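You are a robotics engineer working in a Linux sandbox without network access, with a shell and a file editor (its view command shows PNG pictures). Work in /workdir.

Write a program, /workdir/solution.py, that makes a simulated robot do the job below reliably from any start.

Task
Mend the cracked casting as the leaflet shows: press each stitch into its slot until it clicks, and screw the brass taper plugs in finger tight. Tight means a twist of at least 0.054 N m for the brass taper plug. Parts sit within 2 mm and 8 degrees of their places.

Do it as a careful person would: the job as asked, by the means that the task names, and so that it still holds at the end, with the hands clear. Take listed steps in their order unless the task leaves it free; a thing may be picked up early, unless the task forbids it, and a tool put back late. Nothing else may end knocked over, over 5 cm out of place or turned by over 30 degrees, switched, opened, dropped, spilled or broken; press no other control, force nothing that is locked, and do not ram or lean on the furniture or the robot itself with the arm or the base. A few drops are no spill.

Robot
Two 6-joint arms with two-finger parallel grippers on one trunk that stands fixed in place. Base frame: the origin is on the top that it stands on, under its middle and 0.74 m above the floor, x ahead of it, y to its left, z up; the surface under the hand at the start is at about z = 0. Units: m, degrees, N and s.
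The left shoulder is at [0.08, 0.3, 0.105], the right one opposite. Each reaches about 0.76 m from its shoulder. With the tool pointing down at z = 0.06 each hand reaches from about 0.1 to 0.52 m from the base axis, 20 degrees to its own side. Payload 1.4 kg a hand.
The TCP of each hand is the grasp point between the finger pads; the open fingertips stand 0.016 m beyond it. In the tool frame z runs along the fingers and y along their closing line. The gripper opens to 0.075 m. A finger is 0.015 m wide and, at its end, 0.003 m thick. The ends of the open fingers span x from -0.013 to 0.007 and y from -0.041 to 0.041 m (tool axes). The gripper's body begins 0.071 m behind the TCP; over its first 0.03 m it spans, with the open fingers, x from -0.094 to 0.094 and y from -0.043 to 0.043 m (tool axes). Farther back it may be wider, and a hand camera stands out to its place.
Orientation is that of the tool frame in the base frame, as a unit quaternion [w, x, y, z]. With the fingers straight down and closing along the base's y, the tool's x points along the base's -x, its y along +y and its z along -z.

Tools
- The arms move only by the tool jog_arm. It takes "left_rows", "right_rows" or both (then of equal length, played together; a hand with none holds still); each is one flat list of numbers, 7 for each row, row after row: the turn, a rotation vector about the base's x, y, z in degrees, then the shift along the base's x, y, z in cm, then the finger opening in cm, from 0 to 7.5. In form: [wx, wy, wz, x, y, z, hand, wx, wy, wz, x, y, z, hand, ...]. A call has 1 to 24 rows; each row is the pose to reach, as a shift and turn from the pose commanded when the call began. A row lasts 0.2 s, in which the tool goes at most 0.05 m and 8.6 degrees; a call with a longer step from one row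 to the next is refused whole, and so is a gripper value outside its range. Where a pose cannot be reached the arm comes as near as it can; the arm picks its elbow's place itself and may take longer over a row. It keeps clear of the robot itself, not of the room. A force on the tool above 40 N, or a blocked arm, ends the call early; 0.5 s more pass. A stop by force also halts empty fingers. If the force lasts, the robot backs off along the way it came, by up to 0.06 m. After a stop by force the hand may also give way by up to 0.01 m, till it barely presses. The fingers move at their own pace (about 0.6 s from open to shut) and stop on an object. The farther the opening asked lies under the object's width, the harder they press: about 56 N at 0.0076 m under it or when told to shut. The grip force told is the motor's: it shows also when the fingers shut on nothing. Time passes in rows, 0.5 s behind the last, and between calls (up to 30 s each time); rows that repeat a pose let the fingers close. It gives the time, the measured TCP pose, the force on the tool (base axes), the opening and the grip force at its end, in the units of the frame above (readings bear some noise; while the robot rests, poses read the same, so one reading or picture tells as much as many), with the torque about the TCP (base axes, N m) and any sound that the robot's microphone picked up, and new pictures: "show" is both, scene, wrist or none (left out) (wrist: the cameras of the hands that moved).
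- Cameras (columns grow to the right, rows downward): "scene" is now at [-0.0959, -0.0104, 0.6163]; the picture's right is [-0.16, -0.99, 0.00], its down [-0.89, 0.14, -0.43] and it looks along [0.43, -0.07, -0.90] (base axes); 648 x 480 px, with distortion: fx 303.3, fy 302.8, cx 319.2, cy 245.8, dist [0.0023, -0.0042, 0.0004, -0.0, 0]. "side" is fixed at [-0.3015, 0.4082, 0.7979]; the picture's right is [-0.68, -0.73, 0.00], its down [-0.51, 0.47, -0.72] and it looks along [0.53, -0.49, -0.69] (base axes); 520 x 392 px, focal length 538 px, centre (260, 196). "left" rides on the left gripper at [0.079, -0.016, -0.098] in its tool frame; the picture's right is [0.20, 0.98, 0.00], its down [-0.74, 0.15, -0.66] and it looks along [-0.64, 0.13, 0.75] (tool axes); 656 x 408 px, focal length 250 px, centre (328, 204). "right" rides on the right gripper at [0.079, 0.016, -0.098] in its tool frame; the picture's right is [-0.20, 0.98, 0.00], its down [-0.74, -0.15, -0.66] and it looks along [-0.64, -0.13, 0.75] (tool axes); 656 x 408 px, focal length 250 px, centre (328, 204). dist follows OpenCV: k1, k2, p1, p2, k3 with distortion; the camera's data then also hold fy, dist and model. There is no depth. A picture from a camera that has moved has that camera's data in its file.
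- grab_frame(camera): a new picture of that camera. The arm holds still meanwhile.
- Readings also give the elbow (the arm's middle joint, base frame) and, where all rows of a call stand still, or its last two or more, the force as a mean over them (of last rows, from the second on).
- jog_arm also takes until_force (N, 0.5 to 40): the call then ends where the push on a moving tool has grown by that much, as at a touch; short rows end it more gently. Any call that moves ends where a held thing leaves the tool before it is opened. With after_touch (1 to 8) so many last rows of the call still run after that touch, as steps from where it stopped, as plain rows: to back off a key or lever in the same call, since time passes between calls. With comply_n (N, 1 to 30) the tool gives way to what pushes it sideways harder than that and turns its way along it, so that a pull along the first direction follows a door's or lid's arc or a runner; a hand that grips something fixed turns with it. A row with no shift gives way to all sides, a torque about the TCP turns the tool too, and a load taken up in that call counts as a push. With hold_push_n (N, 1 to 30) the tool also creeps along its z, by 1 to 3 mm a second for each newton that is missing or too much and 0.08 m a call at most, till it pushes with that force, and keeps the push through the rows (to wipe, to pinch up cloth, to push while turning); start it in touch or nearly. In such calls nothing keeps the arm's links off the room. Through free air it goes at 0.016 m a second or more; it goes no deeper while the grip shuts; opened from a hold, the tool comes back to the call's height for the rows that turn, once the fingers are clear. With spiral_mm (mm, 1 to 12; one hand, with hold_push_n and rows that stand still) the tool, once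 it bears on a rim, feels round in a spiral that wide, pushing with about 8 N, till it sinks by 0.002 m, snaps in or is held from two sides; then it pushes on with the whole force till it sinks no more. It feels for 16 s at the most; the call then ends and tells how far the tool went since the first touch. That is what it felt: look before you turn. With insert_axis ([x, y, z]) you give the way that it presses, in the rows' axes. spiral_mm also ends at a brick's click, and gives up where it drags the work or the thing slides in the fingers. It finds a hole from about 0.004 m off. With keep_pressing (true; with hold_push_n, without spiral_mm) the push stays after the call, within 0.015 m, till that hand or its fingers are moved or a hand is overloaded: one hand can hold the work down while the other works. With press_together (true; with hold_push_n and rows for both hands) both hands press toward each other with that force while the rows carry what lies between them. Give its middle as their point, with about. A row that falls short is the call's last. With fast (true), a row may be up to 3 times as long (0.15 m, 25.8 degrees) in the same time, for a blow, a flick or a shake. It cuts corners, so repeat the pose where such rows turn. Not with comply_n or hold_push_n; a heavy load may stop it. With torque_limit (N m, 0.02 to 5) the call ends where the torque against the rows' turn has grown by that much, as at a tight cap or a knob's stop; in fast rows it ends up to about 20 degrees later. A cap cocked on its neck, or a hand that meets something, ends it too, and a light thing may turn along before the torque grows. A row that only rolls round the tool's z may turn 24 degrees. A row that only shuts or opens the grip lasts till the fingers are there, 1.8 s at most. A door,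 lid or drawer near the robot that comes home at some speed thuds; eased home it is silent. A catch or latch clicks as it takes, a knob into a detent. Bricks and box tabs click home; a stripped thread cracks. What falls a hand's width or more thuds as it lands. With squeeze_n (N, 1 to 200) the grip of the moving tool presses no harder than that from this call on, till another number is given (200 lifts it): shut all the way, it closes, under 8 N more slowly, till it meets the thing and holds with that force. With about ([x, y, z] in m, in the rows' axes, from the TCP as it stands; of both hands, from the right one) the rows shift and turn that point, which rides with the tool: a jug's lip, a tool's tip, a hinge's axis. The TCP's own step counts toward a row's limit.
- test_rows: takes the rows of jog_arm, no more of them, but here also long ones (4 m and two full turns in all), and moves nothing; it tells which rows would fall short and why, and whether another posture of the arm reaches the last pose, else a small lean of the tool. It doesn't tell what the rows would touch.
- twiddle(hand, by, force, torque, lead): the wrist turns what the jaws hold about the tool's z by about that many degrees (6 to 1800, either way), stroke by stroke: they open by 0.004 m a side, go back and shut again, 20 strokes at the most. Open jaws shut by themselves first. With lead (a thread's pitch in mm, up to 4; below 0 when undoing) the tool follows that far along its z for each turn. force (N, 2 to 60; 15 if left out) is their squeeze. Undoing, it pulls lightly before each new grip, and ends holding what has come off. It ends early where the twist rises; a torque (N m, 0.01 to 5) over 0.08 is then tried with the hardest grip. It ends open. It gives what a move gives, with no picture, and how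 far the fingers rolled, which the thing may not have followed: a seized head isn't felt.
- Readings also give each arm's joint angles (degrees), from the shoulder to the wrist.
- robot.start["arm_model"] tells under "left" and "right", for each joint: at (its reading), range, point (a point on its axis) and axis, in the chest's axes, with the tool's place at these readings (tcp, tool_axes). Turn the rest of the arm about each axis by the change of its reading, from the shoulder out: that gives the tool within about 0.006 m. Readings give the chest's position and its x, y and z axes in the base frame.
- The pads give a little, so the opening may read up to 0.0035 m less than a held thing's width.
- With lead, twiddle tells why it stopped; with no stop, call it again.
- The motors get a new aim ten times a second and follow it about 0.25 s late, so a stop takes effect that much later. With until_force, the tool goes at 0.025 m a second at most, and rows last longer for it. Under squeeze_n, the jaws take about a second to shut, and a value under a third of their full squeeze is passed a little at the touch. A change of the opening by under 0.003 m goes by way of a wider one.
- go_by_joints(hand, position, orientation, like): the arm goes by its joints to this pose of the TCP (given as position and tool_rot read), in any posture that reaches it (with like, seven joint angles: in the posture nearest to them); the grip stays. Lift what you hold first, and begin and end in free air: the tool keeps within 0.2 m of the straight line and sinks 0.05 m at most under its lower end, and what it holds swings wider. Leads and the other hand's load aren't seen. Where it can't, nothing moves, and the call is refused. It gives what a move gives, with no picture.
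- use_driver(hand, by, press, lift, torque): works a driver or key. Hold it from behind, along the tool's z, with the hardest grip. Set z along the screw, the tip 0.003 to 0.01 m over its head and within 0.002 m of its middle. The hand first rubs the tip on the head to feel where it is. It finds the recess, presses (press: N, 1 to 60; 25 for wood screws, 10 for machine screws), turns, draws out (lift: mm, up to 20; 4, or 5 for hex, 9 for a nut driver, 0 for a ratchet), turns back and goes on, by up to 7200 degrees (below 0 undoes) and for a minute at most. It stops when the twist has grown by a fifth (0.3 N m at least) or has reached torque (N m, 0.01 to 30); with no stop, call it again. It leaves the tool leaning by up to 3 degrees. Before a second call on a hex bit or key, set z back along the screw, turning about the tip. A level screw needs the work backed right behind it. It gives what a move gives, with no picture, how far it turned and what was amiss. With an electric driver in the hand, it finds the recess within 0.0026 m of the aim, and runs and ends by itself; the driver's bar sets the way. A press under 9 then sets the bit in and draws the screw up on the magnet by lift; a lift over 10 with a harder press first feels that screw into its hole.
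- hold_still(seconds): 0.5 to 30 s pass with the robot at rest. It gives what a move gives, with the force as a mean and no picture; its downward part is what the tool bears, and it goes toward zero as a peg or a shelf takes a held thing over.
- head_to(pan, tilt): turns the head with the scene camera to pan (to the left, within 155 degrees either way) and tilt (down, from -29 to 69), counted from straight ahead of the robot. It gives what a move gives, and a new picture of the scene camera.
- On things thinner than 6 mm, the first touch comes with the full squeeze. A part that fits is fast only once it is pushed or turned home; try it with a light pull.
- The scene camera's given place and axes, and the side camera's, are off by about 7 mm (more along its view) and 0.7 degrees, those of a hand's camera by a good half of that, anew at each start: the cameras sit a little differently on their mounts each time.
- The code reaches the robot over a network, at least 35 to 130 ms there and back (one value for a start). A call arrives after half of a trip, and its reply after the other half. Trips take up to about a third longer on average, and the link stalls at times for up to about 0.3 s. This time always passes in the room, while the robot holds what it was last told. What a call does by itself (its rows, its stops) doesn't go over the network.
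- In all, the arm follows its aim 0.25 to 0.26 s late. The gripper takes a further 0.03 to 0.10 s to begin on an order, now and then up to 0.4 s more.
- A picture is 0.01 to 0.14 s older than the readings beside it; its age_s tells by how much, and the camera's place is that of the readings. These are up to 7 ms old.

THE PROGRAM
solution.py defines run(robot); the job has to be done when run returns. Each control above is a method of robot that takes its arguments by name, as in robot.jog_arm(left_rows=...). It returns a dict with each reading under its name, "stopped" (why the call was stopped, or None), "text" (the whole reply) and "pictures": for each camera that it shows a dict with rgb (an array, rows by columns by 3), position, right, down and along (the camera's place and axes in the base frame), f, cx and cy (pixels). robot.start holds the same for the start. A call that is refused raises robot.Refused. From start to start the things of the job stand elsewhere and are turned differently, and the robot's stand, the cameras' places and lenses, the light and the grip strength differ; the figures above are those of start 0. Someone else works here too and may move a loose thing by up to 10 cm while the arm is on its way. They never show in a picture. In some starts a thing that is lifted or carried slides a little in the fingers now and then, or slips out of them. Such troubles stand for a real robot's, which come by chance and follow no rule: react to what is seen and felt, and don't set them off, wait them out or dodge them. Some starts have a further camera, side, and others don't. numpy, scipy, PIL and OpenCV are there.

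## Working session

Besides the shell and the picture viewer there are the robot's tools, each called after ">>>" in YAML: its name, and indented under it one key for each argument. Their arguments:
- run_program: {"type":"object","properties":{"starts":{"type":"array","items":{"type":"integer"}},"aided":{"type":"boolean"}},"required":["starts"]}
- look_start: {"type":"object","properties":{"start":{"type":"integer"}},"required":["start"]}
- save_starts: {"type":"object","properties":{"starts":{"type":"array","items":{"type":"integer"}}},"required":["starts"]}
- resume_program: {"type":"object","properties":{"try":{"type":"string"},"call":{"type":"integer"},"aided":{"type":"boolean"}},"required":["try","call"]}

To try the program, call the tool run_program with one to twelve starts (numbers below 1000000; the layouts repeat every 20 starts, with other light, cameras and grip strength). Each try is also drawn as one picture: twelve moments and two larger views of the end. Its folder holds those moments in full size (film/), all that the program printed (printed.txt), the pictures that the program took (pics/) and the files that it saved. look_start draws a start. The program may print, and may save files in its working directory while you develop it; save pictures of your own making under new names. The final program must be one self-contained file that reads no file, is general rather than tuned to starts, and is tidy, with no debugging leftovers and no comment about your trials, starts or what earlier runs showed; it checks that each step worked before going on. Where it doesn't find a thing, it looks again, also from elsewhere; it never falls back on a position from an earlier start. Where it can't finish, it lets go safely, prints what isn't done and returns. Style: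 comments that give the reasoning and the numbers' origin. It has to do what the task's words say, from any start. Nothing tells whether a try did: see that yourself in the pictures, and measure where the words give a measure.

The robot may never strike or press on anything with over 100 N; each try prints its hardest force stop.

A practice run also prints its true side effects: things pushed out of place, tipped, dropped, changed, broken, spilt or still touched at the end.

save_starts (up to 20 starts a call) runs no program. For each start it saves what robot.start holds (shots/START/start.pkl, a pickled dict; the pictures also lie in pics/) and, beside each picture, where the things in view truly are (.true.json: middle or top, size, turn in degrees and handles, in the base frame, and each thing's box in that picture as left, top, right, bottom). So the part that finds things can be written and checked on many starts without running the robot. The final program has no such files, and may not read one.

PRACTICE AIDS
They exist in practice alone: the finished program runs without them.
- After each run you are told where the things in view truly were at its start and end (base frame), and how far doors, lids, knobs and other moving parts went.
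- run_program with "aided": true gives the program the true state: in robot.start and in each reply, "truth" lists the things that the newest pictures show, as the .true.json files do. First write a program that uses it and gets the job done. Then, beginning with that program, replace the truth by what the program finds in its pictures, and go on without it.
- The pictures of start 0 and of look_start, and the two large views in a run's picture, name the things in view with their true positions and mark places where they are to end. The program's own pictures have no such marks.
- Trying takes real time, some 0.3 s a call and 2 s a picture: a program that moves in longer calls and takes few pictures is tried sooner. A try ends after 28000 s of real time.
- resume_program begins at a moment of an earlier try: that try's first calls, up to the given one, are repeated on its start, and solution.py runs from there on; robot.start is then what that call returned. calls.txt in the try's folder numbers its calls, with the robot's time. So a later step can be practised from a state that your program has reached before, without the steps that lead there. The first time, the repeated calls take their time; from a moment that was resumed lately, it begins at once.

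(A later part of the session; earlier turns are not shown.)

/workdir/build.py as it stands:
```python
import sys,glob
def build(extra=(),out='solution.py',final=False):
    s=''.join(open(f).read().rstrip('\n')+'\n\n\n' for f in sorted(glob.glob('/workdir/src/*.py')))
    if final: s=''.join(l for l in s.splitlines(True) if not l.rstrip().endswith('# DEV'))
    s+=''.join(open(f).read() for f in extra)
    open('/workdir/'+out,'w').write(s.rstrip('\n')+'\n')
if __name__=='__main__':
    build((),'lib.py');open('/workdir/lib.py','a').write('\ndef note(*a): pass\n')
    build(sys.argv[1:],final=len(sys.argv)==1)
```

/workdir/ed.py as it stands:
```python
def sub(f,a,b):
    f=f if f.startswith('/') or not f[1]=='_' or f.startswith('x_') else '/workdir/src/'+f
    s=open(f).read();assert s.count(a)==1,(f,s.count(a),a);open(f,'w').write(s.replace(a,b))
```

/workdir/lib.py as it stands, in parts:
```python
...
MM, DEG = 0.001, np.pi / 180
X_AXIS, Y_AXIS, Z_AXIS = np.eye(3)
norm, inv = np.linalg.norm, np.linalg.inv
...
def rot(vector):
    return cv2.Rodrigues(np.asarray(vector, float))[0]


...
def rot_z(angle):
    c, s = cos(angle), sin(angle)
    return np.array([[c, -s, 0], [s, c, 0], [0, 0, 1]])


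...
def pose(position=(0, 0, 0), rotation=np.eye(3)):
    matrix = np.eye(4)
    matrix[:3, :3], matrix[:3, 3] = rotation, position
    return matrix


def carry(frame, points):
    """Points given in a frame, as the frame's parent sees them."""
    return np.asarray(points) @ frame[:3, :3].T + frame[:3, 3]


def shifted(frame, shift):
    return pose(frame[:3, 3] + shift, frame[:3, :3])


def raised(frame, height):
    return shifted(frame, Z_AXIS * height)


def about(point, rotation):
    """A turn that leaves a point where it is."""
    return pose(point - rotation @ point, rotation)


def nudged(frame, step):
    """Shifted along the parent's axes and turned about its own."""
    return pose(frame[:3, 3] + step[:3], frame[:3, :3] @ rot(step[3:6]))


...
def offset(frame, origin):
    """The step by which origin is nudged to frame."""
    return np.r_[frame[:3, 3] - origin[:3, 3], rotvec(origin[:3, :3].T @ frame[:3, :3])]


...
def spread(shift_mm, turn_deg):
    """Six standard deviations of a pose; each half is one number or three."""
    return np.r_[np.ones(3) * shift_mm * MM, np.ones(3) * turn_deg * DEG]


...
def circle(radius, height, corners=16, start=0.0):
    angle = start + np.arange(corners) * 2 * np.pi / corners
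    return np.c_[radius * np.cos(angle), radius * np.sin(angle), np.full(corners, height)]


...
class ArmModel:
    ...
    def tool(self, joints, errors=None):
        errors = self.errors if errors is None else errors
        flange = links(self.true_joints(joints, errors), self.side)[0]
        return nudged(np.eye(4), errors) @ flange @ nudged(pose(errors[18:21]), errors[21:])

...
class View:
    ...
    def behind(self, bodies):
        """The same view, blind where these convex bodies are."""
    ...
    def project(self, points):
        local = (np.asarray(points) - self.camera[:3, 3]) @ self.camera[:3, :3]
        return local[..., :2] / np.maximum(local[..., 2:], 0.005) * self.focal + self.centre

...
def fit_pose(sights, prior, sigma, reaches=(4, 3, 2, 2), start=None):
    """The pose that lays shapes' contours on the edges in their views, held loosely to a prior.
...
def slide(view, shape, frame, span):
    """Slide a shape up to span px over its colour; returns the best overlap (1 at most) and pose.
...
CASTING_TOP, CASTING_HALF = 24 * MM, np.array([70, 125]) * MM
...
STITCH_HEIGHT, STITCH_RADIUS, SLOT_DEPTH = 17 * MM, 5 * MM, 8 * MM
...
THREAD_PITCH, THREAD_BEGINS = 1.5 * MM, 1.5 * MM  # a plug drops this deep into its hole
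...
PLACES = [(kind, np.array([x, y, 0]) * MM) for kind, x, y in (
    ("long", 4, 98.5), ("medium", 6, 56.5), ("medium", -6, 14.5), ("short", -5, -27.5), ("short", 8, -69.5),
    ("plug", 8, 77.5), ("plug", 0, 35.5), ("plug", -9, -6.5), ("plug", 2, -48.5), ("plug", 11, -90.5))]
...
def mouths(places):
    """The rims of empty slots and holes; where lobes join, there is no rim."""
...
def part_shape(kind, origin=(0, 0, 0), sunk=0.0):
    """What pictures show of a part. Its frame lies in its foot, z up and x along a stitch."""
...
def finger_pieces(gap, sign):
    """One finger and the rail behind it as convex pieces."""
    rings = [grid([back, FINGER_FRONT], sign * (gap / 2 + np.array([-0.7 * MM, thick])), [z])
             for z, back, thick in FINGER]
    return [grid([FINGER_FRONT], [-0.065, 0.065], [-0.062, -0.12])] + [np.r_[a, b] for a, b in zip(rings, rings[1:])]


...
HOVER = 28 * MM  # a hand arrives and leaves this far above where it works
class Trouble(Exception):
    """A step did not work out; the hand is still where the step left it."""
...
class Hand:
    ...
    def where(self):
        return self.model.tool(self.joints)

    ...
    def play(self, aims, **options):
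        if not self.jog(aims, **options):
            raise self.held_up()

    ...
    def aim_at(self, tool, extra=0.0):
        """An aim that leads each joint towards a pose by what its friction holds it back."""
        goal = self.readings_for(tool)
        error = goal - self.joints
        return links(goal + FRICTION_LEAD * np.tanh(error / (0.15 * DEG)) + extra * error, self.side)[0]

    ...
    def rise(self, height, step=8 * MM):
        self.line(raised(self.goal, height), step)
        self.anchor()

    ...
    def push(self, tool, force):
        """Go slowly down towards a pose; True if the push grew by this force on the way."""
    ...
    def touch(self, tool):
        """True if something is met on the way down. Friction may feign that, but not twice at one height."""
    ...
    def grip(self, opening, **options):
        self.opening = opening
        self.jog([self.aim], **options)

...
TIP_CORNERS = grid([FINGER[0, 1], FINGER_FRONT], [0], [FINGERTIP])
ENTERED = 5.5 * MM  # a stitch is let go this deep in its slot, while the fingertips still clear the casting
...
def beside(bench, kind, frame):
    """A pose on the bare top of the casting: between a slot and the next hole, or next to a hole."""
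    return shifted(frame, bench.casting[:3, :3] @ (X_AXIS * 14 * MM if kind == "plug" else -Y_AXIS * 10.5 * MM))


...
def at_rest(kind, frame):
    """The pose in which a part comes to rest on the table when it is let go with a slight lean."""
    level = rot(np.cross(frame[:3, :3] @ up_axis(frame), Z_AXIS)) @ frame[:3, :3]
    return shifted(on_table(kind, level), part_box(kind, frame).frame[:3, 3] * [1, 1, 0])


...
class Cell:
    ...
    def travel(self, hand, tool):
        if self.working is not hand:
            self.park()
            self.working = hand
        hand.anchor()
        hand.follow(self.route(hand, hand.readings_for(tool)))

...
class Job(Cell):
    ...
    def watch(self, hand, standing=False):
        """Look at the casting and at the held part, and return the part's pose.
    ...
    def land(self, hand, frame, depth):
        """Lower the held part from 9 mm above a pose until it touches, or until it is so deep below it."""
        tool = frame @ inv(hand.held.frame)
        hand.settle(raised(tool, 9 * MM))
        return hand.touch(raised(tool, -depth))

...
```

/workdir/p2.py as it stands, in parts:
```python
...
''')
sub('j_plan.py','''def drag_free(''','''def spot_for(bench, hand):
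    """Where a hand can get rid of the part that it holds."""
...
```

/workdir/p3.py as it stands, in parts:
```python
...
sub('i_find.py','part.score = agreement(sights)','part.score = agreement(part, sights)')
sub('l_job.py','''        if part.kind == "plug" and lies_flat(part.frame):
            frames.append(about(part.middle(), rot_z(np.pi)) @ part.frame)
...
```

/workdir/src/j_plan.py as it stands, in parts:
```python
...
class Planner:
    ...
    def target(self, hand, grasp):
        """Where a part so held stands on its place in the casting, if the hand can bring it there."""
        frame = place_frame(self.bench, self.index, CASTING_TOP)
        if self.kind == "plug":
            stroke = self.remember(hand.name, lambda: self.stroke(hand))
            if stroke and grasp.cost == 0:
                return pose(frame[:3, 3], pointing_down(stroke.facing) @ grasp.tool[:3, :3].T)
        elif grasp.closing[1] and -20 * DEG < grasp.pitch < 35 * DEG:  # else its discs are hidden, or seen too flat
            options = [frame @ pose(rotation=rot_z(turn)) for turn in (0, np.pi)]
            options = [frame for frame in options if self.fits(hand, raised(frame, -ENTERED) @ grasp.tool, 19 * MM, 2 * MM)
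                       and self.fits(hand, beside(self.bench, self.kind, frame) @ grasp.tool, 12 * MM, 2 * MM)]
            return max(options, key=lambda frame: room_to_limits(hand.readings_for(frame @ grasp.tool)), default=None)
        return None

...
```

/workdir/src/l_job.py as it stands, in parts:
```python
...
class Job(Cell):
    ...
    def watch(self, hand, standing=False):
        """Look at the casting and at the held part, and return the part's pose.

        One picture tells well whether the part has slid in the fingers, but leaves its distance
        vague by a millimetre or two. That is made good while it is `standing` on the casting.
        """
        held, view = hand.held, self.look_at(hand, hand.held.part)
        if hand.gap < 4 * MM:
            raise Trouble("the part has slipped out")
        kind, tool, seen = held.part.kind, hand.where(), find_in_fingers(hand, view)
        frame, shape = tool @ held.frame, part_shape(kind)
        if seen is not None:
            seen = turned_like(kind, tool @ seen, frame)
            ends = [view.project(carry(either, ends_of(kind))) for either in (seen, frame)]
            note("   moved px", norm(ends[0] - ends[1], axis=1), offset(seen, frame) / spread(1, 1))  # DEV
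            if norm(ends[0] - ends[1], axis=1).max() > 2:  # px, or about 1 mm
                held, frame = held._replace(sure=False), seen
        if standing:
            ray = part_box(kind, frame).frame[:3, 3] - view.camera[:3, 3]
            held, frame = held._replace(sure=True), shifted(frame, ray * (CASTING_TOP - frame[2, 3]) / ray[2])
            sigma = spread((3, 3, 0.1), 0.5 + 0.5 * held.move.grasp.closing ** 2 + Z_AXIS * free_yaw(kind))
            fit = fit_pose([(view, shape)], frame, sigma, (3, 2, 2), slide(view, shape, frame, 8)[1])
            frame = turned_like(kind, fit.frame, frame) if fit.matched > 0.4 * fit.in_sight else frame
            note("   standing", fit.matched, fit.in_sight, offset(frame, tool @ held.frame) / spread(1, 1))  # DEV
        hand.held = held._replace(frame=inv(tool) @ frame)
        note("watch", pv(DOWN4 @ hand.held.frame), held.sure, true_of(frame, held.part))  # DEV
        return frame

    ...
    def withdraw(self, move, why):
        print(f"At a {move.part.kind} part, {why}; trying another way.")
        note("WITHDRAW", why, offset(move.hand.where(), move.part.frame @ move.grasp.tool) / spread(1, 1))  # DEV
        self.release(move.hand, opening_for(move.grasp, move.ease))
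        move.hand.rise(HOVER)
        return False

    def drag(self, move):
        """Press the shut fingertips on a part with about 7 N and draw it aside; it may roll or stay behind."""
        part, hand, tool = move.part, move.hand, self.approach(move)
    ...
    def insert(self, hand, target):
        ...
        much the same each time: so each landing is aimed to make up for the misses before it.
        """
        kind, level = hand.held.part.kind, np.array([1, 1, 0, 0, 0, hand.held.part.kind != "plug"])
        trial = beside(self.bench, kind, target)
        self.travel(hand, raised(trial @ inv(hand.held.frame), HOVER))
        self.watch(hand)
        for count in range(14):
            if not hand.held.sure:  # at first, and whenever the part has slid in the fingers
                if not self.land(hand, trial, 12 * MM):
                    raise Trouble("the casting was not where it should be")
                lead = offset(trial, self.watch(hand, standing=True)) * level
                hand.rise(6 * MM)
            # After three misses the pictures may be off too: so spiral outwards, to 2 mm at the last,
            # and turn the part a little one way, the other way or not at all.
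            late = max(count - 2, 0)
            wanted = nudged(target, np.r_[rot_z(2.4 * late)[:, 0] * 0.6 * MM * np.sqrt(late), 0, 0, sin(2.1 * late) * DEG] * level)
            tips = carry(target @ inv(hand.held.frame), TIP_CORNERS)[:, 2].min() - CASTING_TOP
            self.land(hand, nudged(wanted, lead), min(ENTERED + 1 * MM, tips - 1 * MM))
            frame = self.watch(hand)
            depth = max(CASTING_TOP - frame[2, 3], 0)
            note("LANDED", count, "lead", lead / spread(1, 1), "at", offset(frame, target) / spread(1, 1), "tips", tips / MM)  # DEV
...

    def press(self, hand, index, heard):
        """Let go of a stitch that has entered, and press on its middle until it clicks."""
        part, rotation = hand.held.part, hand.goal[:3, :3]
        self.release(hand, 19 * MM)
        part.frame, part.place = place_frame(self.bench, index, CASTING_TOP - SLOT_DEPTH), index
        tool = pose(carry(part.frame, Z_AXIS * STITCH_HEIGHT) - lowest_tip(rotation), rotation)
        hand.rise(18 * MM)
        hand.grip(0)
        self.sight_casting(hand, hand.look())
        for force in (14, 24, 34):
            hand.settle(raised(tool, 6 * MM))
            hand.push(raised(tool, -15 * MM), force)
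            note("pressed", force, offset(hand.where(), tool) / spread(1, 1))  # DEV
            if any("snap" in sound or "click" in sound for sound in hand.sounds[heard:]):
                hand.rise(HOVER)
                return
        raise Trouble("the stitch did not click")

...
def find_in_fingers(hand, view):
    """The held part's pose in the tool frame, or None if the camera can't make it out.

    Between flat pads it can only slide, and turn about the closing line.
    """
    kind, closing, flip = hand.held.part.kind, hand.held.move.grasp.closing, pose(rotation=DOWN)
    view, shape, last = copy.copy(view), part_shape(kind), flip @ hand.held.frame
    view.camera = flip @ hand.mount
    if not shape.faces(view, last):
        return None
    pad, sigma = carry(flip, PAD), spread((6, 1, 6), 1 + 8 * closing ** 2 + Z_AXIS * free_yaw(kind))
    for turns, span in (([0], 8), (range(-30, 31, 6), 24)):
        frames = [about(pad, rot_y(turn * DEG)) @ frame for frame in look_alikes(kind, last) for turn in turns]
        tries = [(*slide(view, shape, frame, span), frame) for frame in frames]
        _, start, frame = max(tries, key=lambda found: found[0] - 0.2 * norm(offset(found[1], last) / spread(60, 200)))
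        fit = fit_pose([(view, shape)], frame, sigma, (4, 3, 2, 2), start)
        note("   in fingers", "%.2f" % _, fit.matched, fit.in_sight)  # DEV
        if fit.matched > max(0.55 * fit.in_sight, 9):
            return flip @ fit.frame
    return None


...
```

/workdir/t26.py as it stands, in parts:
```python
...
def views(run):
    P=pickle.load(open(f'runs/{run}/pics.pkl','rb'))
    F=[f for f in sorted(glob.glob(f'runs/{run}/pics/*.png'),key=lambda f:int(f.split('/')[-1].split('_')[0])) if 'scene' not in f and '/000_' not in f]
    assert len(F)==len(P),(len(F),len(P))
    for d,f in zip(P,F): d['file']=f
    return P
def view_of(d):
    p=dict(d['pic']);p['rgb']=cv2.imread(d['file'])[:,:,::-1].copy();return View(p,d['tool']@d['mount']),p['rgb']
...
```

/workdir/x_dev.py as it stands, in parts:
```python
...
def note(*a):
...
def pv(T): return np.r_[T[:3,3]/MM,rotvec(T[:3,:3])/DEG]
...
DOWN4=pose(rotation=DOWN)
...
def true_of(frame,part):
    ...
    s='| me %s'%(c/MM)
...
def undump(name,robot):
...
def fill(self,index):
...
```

```bash
cd /workdir; grep DUMP runs/036_start56/notes.txt | head -4; cat > e16.py <<'EOF'
def insert(self, hand, target):
    kind, level = hand.held.part.kind, np.array([1, 1, 0, 0, 0, 1])
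    trial = beside(self.bench, kind, target)
    self.travel(hand, raised(trial @ inv(hand.held.frame), HOVER))
    self.watch(hand)
    self.land(hand, trial, 12 * MM)
    fr=self.watch(hand);note('X before regrip',true_of(fr,hand.held.part))
    hand.grip(14*MM);hand.grip(0)
    frame=hand.where()@hand.held.frame
    hand.held=hand.held._replace(frame=inv(hand.where())@raised(at_rest(kind,frame),CASTING_TOP))
    fr=self.watch(hand,standing=True);note('X after regrip',true_of(fr,hand.held.part),pv(DOWN4@hand.held.frame))
    lead = offset(trial, fr) * level
    hand.rise(6 * MM)
    n=0
    for count in range(26):
        k=count
        wanted = nudged(target, np.r_[rot_z(2.4 * k)[:, 0] * 0.7 * MM, 0, 0, 0.7*sin(2.1 * k) * DEG] * level)
        tips = carry(target @ inv(hand.held.frame), TIP_CORNERS)[:, 2].min() - CASTING_TOP
        deep=min(5.5 * MM, tips - 1 * MM)
        self.land(hand, nudged(wanted, lead), deep)
        frame = self.watch(hand)
        depth = max(CASTING_TOP - frame[2, 3], 0)
        note("X LANDED", count, "at", offset(frame, target) / spread(1, 1),true_of(frame,hand.held.part)[-28:])
        lead += 0.5 * offset(wanted, frame) * level
        if 0.7*MM<depth<2.5*MM:
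            n+=1;bottom=raised(hand.goal,depth-deep)
            if n%2: 
                hand.push(bottom,12);what='push'
            else:
                mid=frame[:3,3];g=raised(hand.goal,-2*MM);what='rock'
                hand.play([hand.aim_at(about(mid,rot_z(a*DEG))@g) for a in (0,1.5,1.5,-1.5,-1.5,1.5,1.5,-1.5,-1.5,0)]);hand.goal=g
                note('X force',hand.reply[hand.name+'_force']);hand.touch(bottom)
            frame = self.watch(hand);depth = max(CASTING_TOP - frame[2, 3], 0)
            note("X    ",what, "at", offset(frame, target) / spread(1, 1),true_of(frame,hand.held.part)[-28:])
        hand.rise(depth + 6 * MM)
    raise SystemExit
def run(robot):
    job=undump('/workdir/runs/036_start56/fill2.pkl',robot);Job.insert=insert
    try: job.fill(2)
    except SystemExit: pass
EOF
python3 build.py x_dev.py e16.py
```

```text
  174 DUMP fill0.pkl call 99
  250 DUMP fill1.pkl call 153
  300 DUMP fill2.pkl call 190
  446 DUMP fill3.pkl call 318
```

>>> resume_program:
  try: "036_start56"
  call: 190
  aided: true

```text
start 56: the program ran to its end; ended at 604 s after 258 calls; force stops 0; side effects: st stitch2 is still touched; picture: runs/037_start56/film.png
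truly, at the start (base frame, m): long stitch middle [0.402, 0.085, 0.009], turned 163.0 degrees; brass taper plug middle [0.168, -0.191, 0.018], turned 107.0 degrees; medium stitch middle [0.175, 0.029, 0.009], turned 28.0 degrees; brass taper plug middle [0.367, -0.514, 0.018], turned -68.0 degrees; medium stitch middle [0.261, 0.202, 0.009], turned -94.0 degrees; brass taper plug middle [0.4, -0.341, 0.018], turned 87.0 degrees; short stitch middle [0.413, 0.01, 0.009], turned 38.0 degrees; brass taper plug middle [0.251, -0.532, 0.018], turned 57.0 degrees; short stitch middle [0.372, 0.015, 0.009], turned -38.0 degrees; brass taper plug middle [0.371, -0.28, 0.018], turned 114.0 degrees; yellow plug middle [0.335, 0.337, 0.006], turned 179.0 degrees; black plug middle [0.303, 0.281, 0.006], turned 179.0 degrees; winding tester middle [0.46, 0.455, 0.055], turned -90.0 degrees; blue plug middle [0.271, 0.337, 0.006], turned 179.0 degrees; drilled block middle [0.29, -0.42, 0.011], turned -90.0 degrees; brown plug middle [0.239, 0.281, 0.006], turned 179.0 degrees
truly, at the end (base frame, m): long stitch middle [0.294, -0.082, 0.025], turned 90.0 degrees; brass taper plug middle [0.168, -0.191, 0.018], turned 107.0 degrees; medium stitch middle [0.296, -0.124, 0.025], turned -90.0 degrees; brass taper plug middle [0.367, -0.514, 0.018], turned -68.0 degrees; medium stitch middle [0.282, -0.166, 0.038], turned 90.0 degrees; brass taper plug middle [0.4, -0.341, 0.018], turned 87.0 degrees; short stitch middle [0.413, 0.01, 0.009], turned 38.0 degrees; brass taper plug middle [0.251, -0.532, 0.018], turned 57.0 degrees; short stitch middle [0.372, 0.015, 0.009], turned -38.0 degrees; brass taper plug middle [0.371, -0.28, 0.018], turned 114.0 degrees; grooved block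 middle [0.29, 0.08, 0.01], turned -90.0 degrees; drilled block middle [0.29, -0.42, 0.011], turned -90.0 degrees; red plug middle [0.207, 0.337, 0.006], turned 179.0 degrees; leaflet middle [0.566, -0.109, 0.133], turned -94.0 degrees; blue plug middle [0.271, 0.337, 0.006], turned 179.0 degrees; grey plug middle [0.175, 0.281, 0.006], turned 179.0 degrees
```

```bash
cd /workdir; grep -E " X " runs/037_start56/notes.txt | sed -E 's/ +/ /g' | cut -c1-170
```

```text
 385 X before regrip | me [ 296.6 -174.6 31.2] true [ 285. -177. 34.] y89 t4
 389 X after regrip | me [ 296.1 -173.9 32.5] true [ 286. -177. 33.] y89 t0 [ 7.3 0.2 -25.1 -0. -23.5 0.7]
 397 X LANDED 0 at [-1.3 0.1 1.3 0.2 -0.4 0. ] e [ 282. -166. 34.] y89 t4
 406 X LANDED 1 at [-1.9 -0.2 1.4 0.1 -0. 0.6] e [ 281. -166. 34.] y90 t5
 414 X LANDED 2 at [-0.5 0.8 0.9 0. 0. -0.6] e [ 283. -165. 33.] y89 t5
 421 X LANDED 3 at [ 1.1 0.3 -5. 0.1 -0.3 0.2] e [ 284. -166. 28.] y89 t4
 429 X LANDED 4 at [-0.5 0.4 0.7 0.3 -0.4 0.4] e [ 283. -166. 33.] y90 t4
 437 X LANDED 5 at [-1. 0.2 1.4 0.4 0.1 -0.7] e [ 282. -166. 34.] y89 t4
 446 X LANDED 6 at [ 1.2 0.3 -6. 0.2 -0.8 0.2] e [ 284. -166. 27.] y89 t4
 454 X LANDED 7 at [-1.2 -1.1 1.4 0. -0.1 0.5] e [ 282. -167. 34.] y90 t4
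 462 X LANDED 8 at [ 1.2 0.3 -4.9 0.4 -0.3 -0. ] e [ 284. -166. 28.] y89 t4
 471 X LANDED 9 at [-1.5 -0.1 1.4 0.1 -0. -0.3] e [ 282. -166. 34.] y89 t4
 481 X LANDED 10 at [ 0.9 -0. -0.2 0.2 -0.3 0.6] e [ 284. -166. 33.] y90 t4
 490 X LANDED 11 at [ 0.4 0.9 -0. 0.3 -0.4 -0.8] e [ 284. -165. 33.] y88 t4
 498 X LANDED 12 at [-2.2 -1.2 1.5 -0.1 -0.1 0.3] e [ 281. -167. 34.] y89 t4
 505 X LANDED 13 at [ 1.2 0.1 -5.8 0.2 -0.4 0.6] e [ 284. -166. 27.] y90 t4
 513 X LANDED 14 at [-0.5 0.8 0.7 0.3 -0.3 -0.8] e [ 283. -165. 33.] y88 t4
 521 X LANDED 15 at [ 1.1 0.2 -5.4 0.3 -0.3 0.3] e [ 284. -166. 27.] y90 t4
 530 X LANDED 16 at [-0.3 -0.7 1.3 -0.1 0. 0.5] e [ 283. -167. 34.] y90 t4
 539 X LANDED 17 at [-0.4 0.9 0.7 0.5 -0.2 -0.9] e [ 283. -165. 33.] y88 t4
 547 X LANDED 18 at [ 0.9 0.6 -0.5 0.5 -0.4 0. ] e [ 284. -166. 32.] y89 t4
 555 X LANDED 19 at [-0.4 -1. 1.2 0.1 -0.4 0.6] e [ 283. -167. 34.] y90 t4
 564 X LANDED 20 at [-1.5 -0.1 1.3 0.1 -0.1 -0.4] e [ 282. -166. 34.] y89 t4
 571 X LANDED 21 at [ 1.2 0.3 -5. 0.3 -0.3 0.1] e [ 284. -166. 28.] y89 t4
 579 X LANDED 22 at [-1.2 -0.3 1.3 0. -0.1 0.5] e [ 282. -166. 34.] y90 t4
 588 X LANDED 23 at [-0.2 -0.6 1.4 0.1 -0.1 -0.5] e [ 283. -167. 34.] y89 t4
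 595 X LANDED 24 at [ 1.1 0.3 -5.6 0.1 -0.1 0. ] e [ 284. -166. 27.] y89 t4
 603 X LANDED 25 at [-1.9 -0.3 1.4 0.1 0.1 0.5] e [ 281. -166. 34.] y90 t4
```

```bash
cd /workdir; cat t36.py | head -40; grep -vE "casting|settled" runs/037_start56/notes.txt | sed -n 1,32p | sed -E 's/ +/ /g; s/stopped in row.*got/touch/' | cut -c1-170; ls runs/037_start56/pics | head -12 | tr '\n' ' '
```

```text
from off import *
from t26 import views,view_of
import glob
def first_job(run): 
    n=[l.split()[2] for l in open(f'runs/{run}/notes.txt') if 'DUMP' in l][0];return undump(f'runs/{run}/{n}',None)
def survey_views(run,job):
    P=views(run);N=open(f'runs/{run}/notes.txt').readlines();t1=[float(l.split()[0]) for l in N if 'DUMP' in l][0]
    n=[int(l.split()[2]) for l in N if ' survey ' in l and float(l.split()[0])<=t1][-1]
    P=[d for d in P if d['t']<t1+1][-n:];V=[]
    for d in P:
        v=view_of(d)[0];v.t=d['t']
        V.append(v.behind([carry(d['tool'],p) for s in(-1,1) for p in finger_pieces(d['gap'],s)]+[corners(b) for b in job.bench.tall]))
    return V
 0 RSS 80 21:46:52 0.7
 0 DUMP fill2.pkl call 190
 0 MOVE 2 medium left set down 8.0 [275.5 203.6 25.3 -0. -0. -3.7] [185.3 110. 25.3 0. 0. 180. ]
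 314 refind medium ['0.99', '0.95', '0.61'] [ 1.8 0.2 -0.7 -0. -0.1 -0.1] | me [272.7 204.1 7.8] true [261. 202. 9.] y-94 t0
 323 gripped 8.8 | me [272.7 204.1 8.5] true [261. 201. 9.] y-94 t0
 333 in fingers 0.87 41 42
 333 moved px [1. 0.8] [-0.9 0.1 -0.7 -0.1 0.5 -0.7]
 333 watch [ -6.3 0. -25.2 0. 0. 180. ] False | me [192.9 108.2 36.6] true [181. 107. 37.] y91 t1
 338 reply touch None
 340 reply touch None
 340 put down [ 2.6 -2.1 -0.8 0.2 0. -0.4] | me [192.6 108. 8.5] true [181. 108. 9.] y90 t0
 343 MOVE 2 medium right insert 8.0 [189.9 108. 25.6 -0. 15. 0.4] [ 291. -163.2 49.7 -0. 15. -0. ]
 363 refind medium ['0.90', '0.86', '0.71'] [-1.5 2.8 -1.5 0. -0. 0.3] | me [191.1 110.8 7. ] true [181. 108. 9.] y90 t0
 372 gripped 8.8 | me [191.1 110.8 8.5] true [181. 107. 9.] y90 t0
 378 in fingers 0.91 36 37
 378 moved px [4.6 2.7] [-0.5 -0.4 -1.4 0.2 -4.1 0.6]
 378 watch [ 7.6 -0.4 -26.3 0.1 -19.1 0.6] False | me [ 295.3 -175.2 59.4] true [ 284. -178. 62.] y89 t0
 383 reply touch None
 384 reply touch None
 385 in fingers 0.93 36 37
 385 moved px [0.1 0.1] [-0.3 0.1 0.5 0.1 0.5 -0.1]
 385 watch [ 7.6 -0.4 -26.3 0.1 -19.1 0.6] False | me [ 296.6 -174.6 31.2] true [ 285. -177. 34.] y89 t4
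 385 X before regrip | me [ 296.6 -174.6 31.2] true [ 285. -177. 34.] y89 t4
 389 in fingers 0.87 36 37
 389 moved px [2.5 1.8] [ 1. 0.1 -3. 0.1 -4.8 0.1]
 389 standing 29 36 [ 0.2 0.6 0. 0.1 -4.7 0.1]
 389 watch [ 7.3 0.2 -25.1 -0. -23.5 0.7] True | me [ 296.1 -173.9 32.5] true [ 286. -177. 33.] y89 t0
 389 X after regrip | me [ 296.1 -173.9 32.5] true [ 286. -177. 33.] y89 t0 [ 7.3 0.2 -25.1 -0. -23.5 0.7]
 395 reply touch None
 396 reply touch None
 397 in fingers 0.88 35 37
 397 moved px [0.7 1. ] [ 0.6 -0.4 -2.9 0.2 -0.2 0.2]
254_left.json 254_left.png 266_left.json 266_left.png 292_right.json 292_right.png 301_right.json 301_right.png 307_right.json 307_right.png 310_right.json 310_right.png 
```

```bash
cd /workdir; cat t26.py | head -30; cat > t56.py <<'EOF'
from t36 import *
np.set_printoptions(precision=2,suppress=True,linewidth=170)
run='037_start56';P=views(run);d=min(P,key=lambda d:abs(d['t']-389));v=view_of(d)[0]
T=[t for t in d['truth'] if t['name']=='medium stitch'];print(d['t'],[(t['centre'],t['yaw'],t['tilt']) for t in T])
job=undump(f'runs/{run}/fill2.pkl',None);B=job.bench
v=v.behind([carry(d['tool'],p) for p in finger_pieces(d['gap'],-d['side'])])
cf=fit_pose([(v,mouths(PLACES[2:]))],B.casting,spread(10,3),(8,5,3,2,2));print('casting',cf.matched,cf.in_sight,offset(cf.frame,B.casting)/spread(1,1))
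v.camera=B.casting@inv(cf.frame)@v.camera
sh=part_shape('medium');f0=pose([0.2961,-0.1739,0.024],B.casting[:3,:3]);f0=slide(v,sh,f0,8)[1]
im=cv2.resize(v.rgb,None,fx=8,fy=8,interpolation=cv2.INTER_CUBIC)
for sig,c in((spread((3,3,0.1),(0.1,0.1,2)),(0,255,0)),(spread((3,3,5),(0.1,0.1,2)),(255,0,255)),(spread(6,(0.1,9,2)),(255,0,0))):
    f=fit_pose([(v,sh)],f0,sig,(4,3,2,2));print(f.matched,f.in_sight,offset(f.frame,f0)/spread(1,1),'sd',np.sqrt(np.diag(inv(f.weight+np.diag(sig**-2))))/spread(1,1))
    for p in v.project(carry(f.frame,sh.points)): cv2.circle(im,tuple(np.int32((p+.5)*8)),2,c,-1)
c=np.int32(v.project(carry(f0,[0,0,0.017]))*8)
cv2.imwrite('v/a.png',im[max(c[1]-400,0):c[1]+400,c[0]-400:c[0]+400,::-1])
EOF
python3 build.py x_dev.py; python3 t56.py
```

```text
import sys,glob,json
from solution import *
from dev import show,pic
def views(run):
    P=pickle.load(open(f'runs/{run}/pics.pkl','rb'))
    F=[f for f in sorted(glob.glob(f'runs/{run}/pics/*.png'),key=lambda f:int(f.split('/')[-1].split('_')[0])) if 'scene' not in f and '/000_' not in f]
    assert len(F)==len(P),(len(F),len(P))
    for d,f in zip(P,F): d['file']=f
    return P
def view_of(d):
    p=dict(d['pic']);p['rgb']=cv2.imread(d['file'])[:,:,::-1].copy();return View(p,d['tool']@d['mount']),p['rgb']
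def overlay(rgb,v,items,box,z=4):
    x0,y0,x1,y1=box;im=cv2.resize(rgb[y0:y1,x0:x1],None,fx=z,fy=z,interpolation=cv2.INTER_CUBIC)
    for shape,frame in items:
        pts,out=shape.contour(v,frame);px=v.project(carry(frame,pts));a,ok=find_edges(v,shape,px,out,2)
        for p,o,aa,k in zip(px,out,a,ok):
            cv2.circle(im,tuple(np.int32((p-[x0,y0]+0.5)*z)),1,(0,255,0) if k and abs(aa)<0.8 else (255,0,255) if k else (0,0,0),-1)
    return im
if __name__=='__main__':
    P=views('021_start9');job=undump('runs/021_start9/fill5.pkl',None);B=job.bench
    d=[d for d in P if d['t']>609][0];v,rgb=view_of(d)
    v=v.behind([carry(d['tool'],p) for s in(-1,1) for p in finger_pieces(d['gap'],s)])
    shapes=[mouths(PLACES[6:])]+[part_shape(k,p-Z_AXIS*SLOT_DEPTH) for k,p in PLACES[:5]]
    fit=fit_pose([(v,s) for s in shapes],B.casting,spread(10,3),(8,5,3,2,2));print(fit.matched,fit.in_sight)
    show([overlay(rgb,v,[(s,fit.frame) for s in shapes],(130,60,560,330),3)],1)Traceback (most recent call last):
  File "/workdir/t56.py", line 3, in <module>
    run='037_start56';P=views(run);d=min(P,key=lambda d:abs(d['t']-389));v=view_of(d)[0]
                        ~~~~~^^^^^
  File "/workdir/t26.py", line 7, in views
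    assert len(F)==len(P),(len(F),len(P))
           ^^^^^^^^^^^^^^
AssertionError: (32, 0)
```

View /workdir/v/a.png

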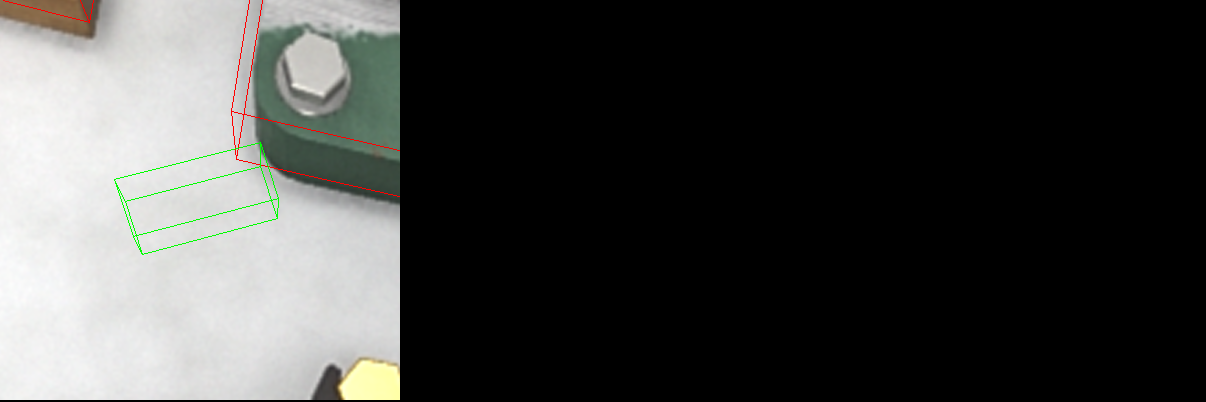

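```bash
cd /workdir; grep -E "watch|standing" runs/036_start56/notes.txt | awk '$1>370 && $1<400' | cut -c1-150; sed -i "s/run='037_start56'/run='036_start56'/; s/abs(d\['t'\]-389)/abs(d['t']-385)/" t56.py; python3 t56.py
```

```text
  378 watch [  8.1  -0.3 -26.3   0.1 -17.5   0.4] False | me [ 294.8 -174.6   59.7] true [ 284. -177.   62.] y89 t1
  385    standing 35 36 [-0.5  0.2  1.4  0.   0.3 -0.1]
  385 watch [  7.2  -0.1 -25.1   0.2 -17.2   0.3] True | me [ 296.5 -174.    32.5] true [ 286. -176.   34.] y89 t3
  394 watch [  7.2  -0.1 -25.1   0.2 -17.2   0.3] True | me [ 292.6 -163.1   32.5] true [ 282. -166.   34.] y90 t2
384.8 [([0.296, -0.124, 0.025], -90.0, 0), ([0.286, -0.176, 0.034], 89.0, 3)]
casting 120 131 [-0.23  0.53 -0.01 -0.03  0.06  0.06]
35 36 [-0.18 -0.03 -0.01  0.    0.   -0.43] sd [0.08 0.09 0.1  0.1  0.1  0.31]
35 36 [-0.02 -0.12 -0.6   0.   -0.   -0.42] sd [0.22 0.14 0.74 0.1  0.1  0.3 ]
35 36 [ 0.41 -0.19 -1.07  0.   -0.98 -0.33] sd [1.12 0.24 1.31 0.1  2.47 0.41]
```

View /workdir/v/a.png

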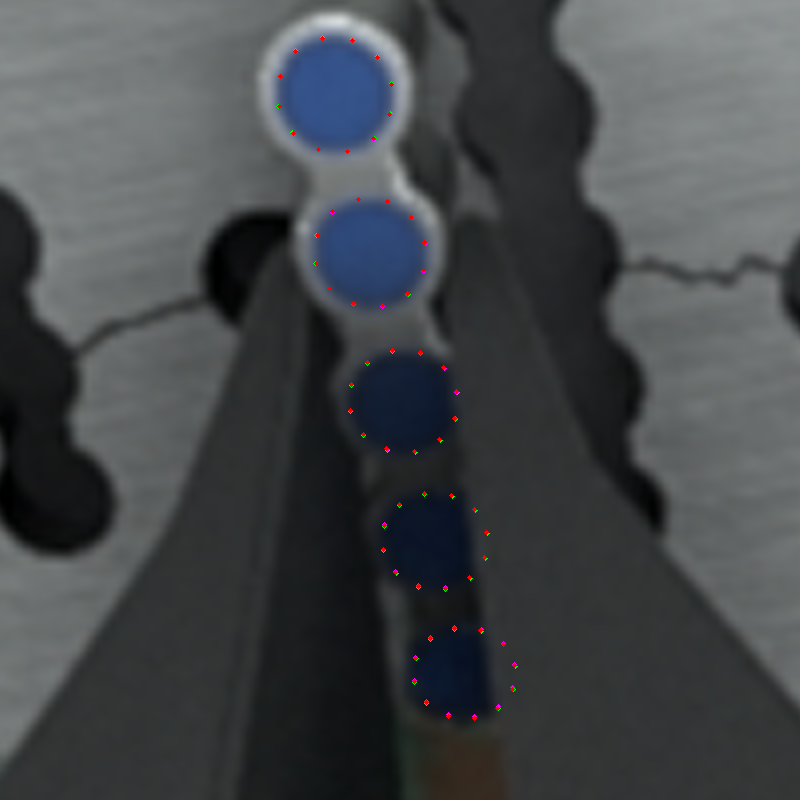

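```bash
cd /workdir; cat > p4.py <<'EOF'
from ed import sub
sub('l_job.py','''        if standing:
            ray =''','''        if standing:
            if kind != "plug":
                frame = about(carry(frame, Z_AXIS * STITCH_HEIGHT), rot(np.cross(frame[:3, 2], Z_AXIS))) @ frame
            ray =''')
sub('l_job.py','''    def insert(self, hand, target):''','''    def stand(self, hand, frame):
        """Stand the held part on the bare top of the casting, and return its pose there.

        From above, a stitch's tilt shows only to about 3 degrees: so it is let settle flat, and gripped anew.
        """
        if not self.land(hand, frame, 12 * MM):
            raise Trouble("the casting was not where it should be")
        if hand.held.part.kind != "plug":
            hand.grip(14 * MM)
            hand.grip(0)
        frame = self.watch(hand, standing=True)
        hand.rise(6 * MM)
        return frame

    def insert(self, hand, target):''')
sub('l_job.py','''                if not self.land(hand, trial, 12 * MM):
                    raise Trouble("the casting was not where it should be")
                lead = offset(trial, self.watch(hand, standing=True)) * level
                hand.rise(6 * MM)
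''','''                lead = offset(trial, self.stand(hand, trial)) * level
''')
sub('l_job.py','''            frame = self.watch(hand)
            depth = max(CASTING_TOP - frame[2, 3], 0)
''','''            felt, frame = hand.where() @ hand.held.frame, self.watch(hand)
            depth = CASTING_TOP - max(felt[2, 3], frame[2, 3])
''')
sub('l_job.py','''            hand.rise(depth + 6 * MM)
''','''            if depth < -0.8 * MM and kind != "plug":  # it stands on one end, so it has tilted in the fingers
                hand.held = hand.held._replace(sure=False)
            hand.rise(max(depth, 0) + 6 * MM)
''')
sub('l_job.py','spread((6, 1, 6), 1 + 8 * closing ** 2','spread((4, 1, 4), 1 + 2 * closing ** 2')
sub('l_job.py','''                hand.rise(HOVER)
                return
        raise Trouble("the stitch did not click")''','''                hand.rise(HOVER)
                return
            if hand.where()[2, 3] > tool[2, 3] + SLOT_DEPTH - 2 * MM:  # not in its slot, so force is no use
                break
        raise Trouble("the stitch did not click")''')
sub('j_plan.py','@ grasp.tool, 12 * MM, 2 * MM)]','@ grasp.tool, 14 * MM, 2 * MM)]')
EOF
python3 p4.py; python3 - <<'EOF'
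s=open('/workdir/e16.py').read()
a=s.index("    self.land(hand, trial, 12 * MM)");b=s.index("    n=0")
s=s[:a]+"    fr=self.stand(hand,trial);note('X after regrip',true_of(fr,hand.held.part),pv(DOWN4@hand.held.frame))\n    lead = offset(trial, fr) * level\n"+s[b:]
s=s.replace('range(26)','range(36)')
open('/workdir/e16.py','w').write(s)
EOF
python3 build.py x_dev.py e16.py
```

```text
(no output)
```

>>> resume_program:
  try: "036_start56"
  call: 190
  aided: true

```text
start 56: the program ran to its end; ended at 681 s after 306 calls; force stops 0; side effects: st stitch2 is still touched; picture: runs/038_start56/film.png
truly, at the start (base frame, m): long stitch middle [0.402, 0.085, 0.009], turned 163.0 degrees; brass taper plug middle [0.168, -0.191, 0.018], turned 107.0 degrees; medium stitch middle [0.175, 0.029, 0.009], turned 28.0 degrees; brass taper plug middle [0.367, -0.514, 0.018], turned -68.0 degrees; medium stitch middle [0.261, 0.202, 0.009], turned -94.0 degrees; brass taper plug middle [0.4, -0.341, 0.018], turned 87.0 degrees; short stitch middle [0.413, 0.01, 0.009], turned 38.0 degrees; brass taper plug middle [0.251, -0.532, 0.018], turned 57.0 degrees; short stitch middle [0.372, 0.015, 0.009], turned -38.0 degrees; brass taper plug middle [0.371, -0.28, 0.018], turned 114.0 degrees; yellow plug middle [0.335, 0.337, 0.006], turned 179.0 degrees; black plug middle [0.303, 0.281, 0.006], turned 179.0 degrees; winding tester middle [0.46, 0.455, 0.055], turned -90.0 degrees; blue plug middle [0.271, 0.337, 0.006], turned 179.0 degrees; drilled block middle [0.29, -0.42, 0.011], turned -90.0 degrees; brown plug middle [0.239, 0.281, 0.006], turned 179.0 degrees
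truly, at the end (base frame, m): long stitch middle [0.294, -0.082, 0.025], turned 90.0 degrees; brass taper plug middle [0.168, -0.191, 0.018], turned 107.0 degrees; medium stitch middle [0.296, -0.124, 0.025], turned -90.0 degrees; brass taper plug middle [0.367, -0.514, 0.018], turned -68.0 degrees; medium stitch middle [0.282, -0.168, 0.036], turned 90.0 degrees; brass taper plug middle [0.4, -0.341, 0.018], turned 87.0 degrees; short stitch middle [0.413, 0.01, 0.009], turned 38.0 degrees; brass taper plug middle [0.251, -0.532, 0.018], turned 57.0 degrees; short stitch middle [0.372, 0.015, 0.009], turned -38.0 degrees; brass taper plug middle [0.371, -0.28, 0.018], turned 114.0 degrees; grooved block middle [0.29, 0.08, 0.01], turned -90.0 degrees; drilled block middle [0.29, -0.42, 0.011], turned -90.0 degrees; red plug middle [0.207, 0.337, 0.006], turned 179.0 degrees; leaflet middle [0.566, -0.109, 0.133], turned -94.0 degrees; blue plug middle [0.271, 0.337, 0.006], turned 179.0 degrees; grey plug middle [0.175, 0.281, 0.006], turned 179.0 degrees
```

```bash
cd /workdir; grep -E " X " runs/038_start56/notes.txt | sed -E 's/ +/ /g' | cut -c1-170
```

```text
 389 X after regrip | me [ 295.7 -173.9 32.5] true [ 285. -177. 37.] y89 t0 [ 6.2 0.1 -24. -0. -17.2 0.1]
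 396 X LANDED 0 at [-0. -0.1 -6.6 0.1 -0.1 0.4] e [ 284. -166. 26.] y90 t0
 405 X LANDED 1 at [-1.3 0.8 -0.4 0.1 -0.4 1. ] e [ 283. -165. 32.] y91 t0
 414 X LANDED 2 at [-1.2 -0.4 -0.6 0.2 -0.1 -0.4] e [ 283. -167. 32.] y90 t0
 421 X LANDED 3 at [ 0.4 0.1 -5.7 -0.1 -0.1 0.3] e [ 284. -166. 27.] y90 t0
 429 X LANDED 4 at [ 0.6 0.5 -1.5 0.2 -0.2 0.3] e [ 284. -166. 31.] y90 t0
 431 X push at [ 0.1 -0.1 -6.7 0.1 -0.1 0.4] e [ 284. -166. 26.] y90 t0
 439 X LANDED 5 at [ 0.2 0.2 -5.8 0.1 -0. -0.4] e [ 284. -166. 27.] y89 t0
 446 X LANDED 6 at [-0.1 -0. -5.7 0. -0. 0. ] e [ 284. -166. 27.] y90 t0
 453 X LANDED 7 at [ 0. -0. -4.3 0.4 -0.3 0.4] e [ 284. -166. 28.] y90 t0
 461 X LANDED 8 at [ 0.1 0.2 -5.8 0.1 -0.4 -0.3] e [ 284. -166. 27.] y90 t0
 469 X LANDED 9 at [-0.2 0.1 -2.3 0.4 -0.5 -0.1] e [ 284. -166. 30.] y90 t1
 472 X force [-2.6, -0.4, -2.6]
 473 X rock at [-0.1 0.1 -6.8 0. -0.7 -0.2] e [ 284. -166. 26.] y90 t1
 480 X LANDED 10 at [-0.2 0.2 -6.1 0.3 -0.2 0.5] e [ 284. -166. 26.] y90 t0
 486 X LANDED 11 at [ 0.2 0.2 -5. 0.3 -0.5 -0.5] e [ 284. -166. 28.] y89 t1
 494 X LANDED 12 at [ 0. -0. -6.2 0.3 -0.3 -0.2] e [ 284. -166. 26.] y90 t0
 502 X LANDED 13 at [-0.1 0.1 -5.7 0.3 -0.3 0.6] e [ 284. -166. 27.] y91 t0
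 510 X LANDED 14 at [-0.4 0.1 -1.4 0.1 -0.3 -0.6] e [ 283. -166. 31.] y89 t0
 512 X push at [-0.2 0. -1.6 0.1 -0.3 -0.6] e [ 284. -166. 31.] y89 t0
 520 X LANDED 15 at [-0.1 -0. -5.7 0.3 -0.4 0.1] e [ 284. -166. 27.] y90 t0
 526 X LANDED 16 at [ 0.3 0.1 -5.1 0.3 0. 0.4] e [ 284. -166. 27.] y90 t0
 534 X LANDED 17 at [-0.5 -0.2 -1.3 0.3 -0.2 -0.5] e [ 283. -166. 31.] y89 t0
 537 X force [2.5, 0.4, 0.7]
 539 X rock at [-0. 0.1 -5.7 -0.2 -0.4 -0.6] e [ 284. -166. 27.] y89 t0
 546 X LANDED 18 at [-0.1 -0. -5.8 0.2 -0.2 -0. ] e [ 284. -166. 27.] y90 t0
 553 X LANDED 19 at [-0. 0.2 -6.4 0.1 -0.4 0.6] e [ 284. -166. 26.] y91 t0
 560 X LANDED 20 at [-0. 0.1 -5.6 0.4 -0.2 -0.5] e [ 284. -166. 27.] y89 t0
 567 X LANDED 21 at [ 0.4 0.2 -5.4 0.3 -0.1 -0.1] e [ 284. -166. 27.] y90 t0
 575 X LANDED 22 at [-0.7 -0. -1. 0.4 -0.2 0.5] e [ 283. -166. 32.] y90 t0
 577 X push at [-0.4 0.1 -1.3 0.4 -0.3 0.5] e [ 283. -166. 31.] y90 t0
 583 X LANDED 23 at [-0.1 0. -5.7 0.1 -0.1 -0.3] e [ 284. -166. 27.] y90 t0
 590 X LANDED 24 at [ 0.2 0. -4.8 0.3 0.2 -0.2] e [ 284. -166. 28.] y90 t0
 598 X LANDED 25 at [ 0.2 0. -5.7 0.3 0. 0.5] e [ 284. -166. 27.] y90 t0
 604 X LANDED 26 at [ 0.2 0.2 -5.4 0.2 -0.1 -0.5] e [ 284. -166. 27.] y89 t0
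 611 X LANDED 27 at [ 0.2 -0. -6. 0.4 -0.3 -0.1] e [ 284. -166. 27.] y90 t0
 618 X LANDED 28 at [ 0.2 -0.1 -6. 0.2 -0.1 0.2] e [ 284. -166. 27.] y90 t0
 624 X LANDED 29 at [-0. 0. -5.9 0.2 -0.5 -0.2] e [ 284. -166. 27.] y90 t1
 632 X LANDED 30 at [ 0. -1. -0.6 0.3 -0.1 -0.2] e [ 284. -167. 32.] y90 t0
 640 X LANDED 31 at [ 0.2 0.1 -5.6 0.3 -0.1 0.7] e [ 284. -166. 27.] y91 t0
 648 X LANDED 32 at [ 0.3 0.2 -4.8 0.1 -0.3 -0.3] e [ 284. -166. 28.] y90 t0
 657 X LANDED 33 at [-0.2 -0.2 -1.5 0.3 -0.2 -0.2] e [ 284. -166. 31.] y90 t0
 659 X force [-1.9, 0.8, -1.0]
 661 X rock at [ 0. -0.1 -5.7 0.1 -0.2 0.1] e [ 284. -166. 27.] y90 t0
 668 X LANDED 34 at [-0. 0.2 -5.7 0.5 -0.4 0.8] e [ 284. -166. 27.] y91 t1
 676 X LANDED 35 at [-0.8 0.2 -1.1 0.1 -0. -0.8] e [ 283. -166. 31.] y89 t0
 679 X push at [-0.7 0.1 -1.1 0.2 -0.5 -0.8] e [ 283. -166. 32.] y89 t0
```

```bash
cd /workdir; python3 - <<'EOF'
s=open('/workdir/src/l_job.py').read()
a=s.index("    def insert(self, hand, target):");b=s.index("    def press(self")
s=s[:a]+'''    def sink(self, hand):
        """The held part's pose, and how deep it surely is in the casting, even if it has slid in the fingers."""
        felt, seen = hand.where() @ hand.held.frame, self.watch(hand)
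        return seen, CASTING_TOP - max(felt[2, 3], seen[2, 3])

    def rock(self, hand, middle, way):
        """A stitch that has caught on the chamfer slips in when it is turned to and fro under a light push."""
        hand.goal, bottom = raised(hand.goal, -2 * MM), raised(hand.goal, -way)
        turns = np.array([0, *[1.5, 1.5, -1.5, -1.5] * 2, 0]) * DEG
        hand.play([hand.aim_at(about(middle, rot_z(turn)) @ hand.goal) for turn in turns])
        hand.touch(bottom)

    def insert(self, hand, target):
        """Enter the held part, after a trial landing beside its place.

        A slot or hole takes it only within about 1 mm. The arm is off by more than that, but by
        much the same each time: so each landing is aimed to make up for the misses before it.
        """
        stitch, trial = hand.held.part.kind != "plug", beside(self.bench, hand.held.part.kind, target)
        level, enough = np.array([1, 1, 0, 0, 0, stitch]), 2.5 * MM if stitch else THREAD_BEGINS / 2
        self.travel(hand, raised(trial @ inv(hand.held.frame), HOVER))
        self.watch(hand)
        for count in range(14):
            if not hand.held.sure:  # at first, and whenever the part has slid in the fingers
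                lead = offset(trial, self.stand(hand, trial)) * level
            # After three misses the pictures may be off too, so spiral outwards, to 2 mm at the last.
            wanted = shifted(target, rot_z(2.4 * count)[:, 0] * 0.6 * MM * np.sqrt(max(count - 2, 0)))
            tips = carry(target @ inv(hand.held.frame), TIP_CORNERS)[:, 2].min() - CASTING_TOP
            deepest = min(ENTERED + 1 * MM, tips - 1 * MM)
            self.land(hand, nudged(wanted, lead), deepest)
            frame, depth = self.sink(hand)
            lead += 0.7 * offset(wanted, frame) * level
            note("LANDED", count, "lead", lead / spread(1, 1), "at", offset(frame, target) / spread(1, 1), "tips", tips / MM)  # DEV
            if stitch and 0.7 * MM < depth < enough:
                self.rock(hand, frame[:3, 3], deepest - depth)
                frame, depth = self.sink(hand)
                note("ROCKED", offset(frame, target) / spread(1, 1))  # DEV
            if depth > enough and norm((frame - target)[:2, 3]) < 2.5 * MM:
                return
            if stitch and depth < -0.8 * MM:  # it stands on one end, so it has tilted in the fingers
                hand.held = hand.held._replace(sure=False)
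            hand.rise(max(depth, 0) + 6 * MM)
        raise Trouble("the part does not go in")

'''+s[b:]
open('/workdir/src/l_job.py','w').write(s)
EOF
python3 build.py x_dev.py; python3 -c "import solution"
```

```text
(no output)
```

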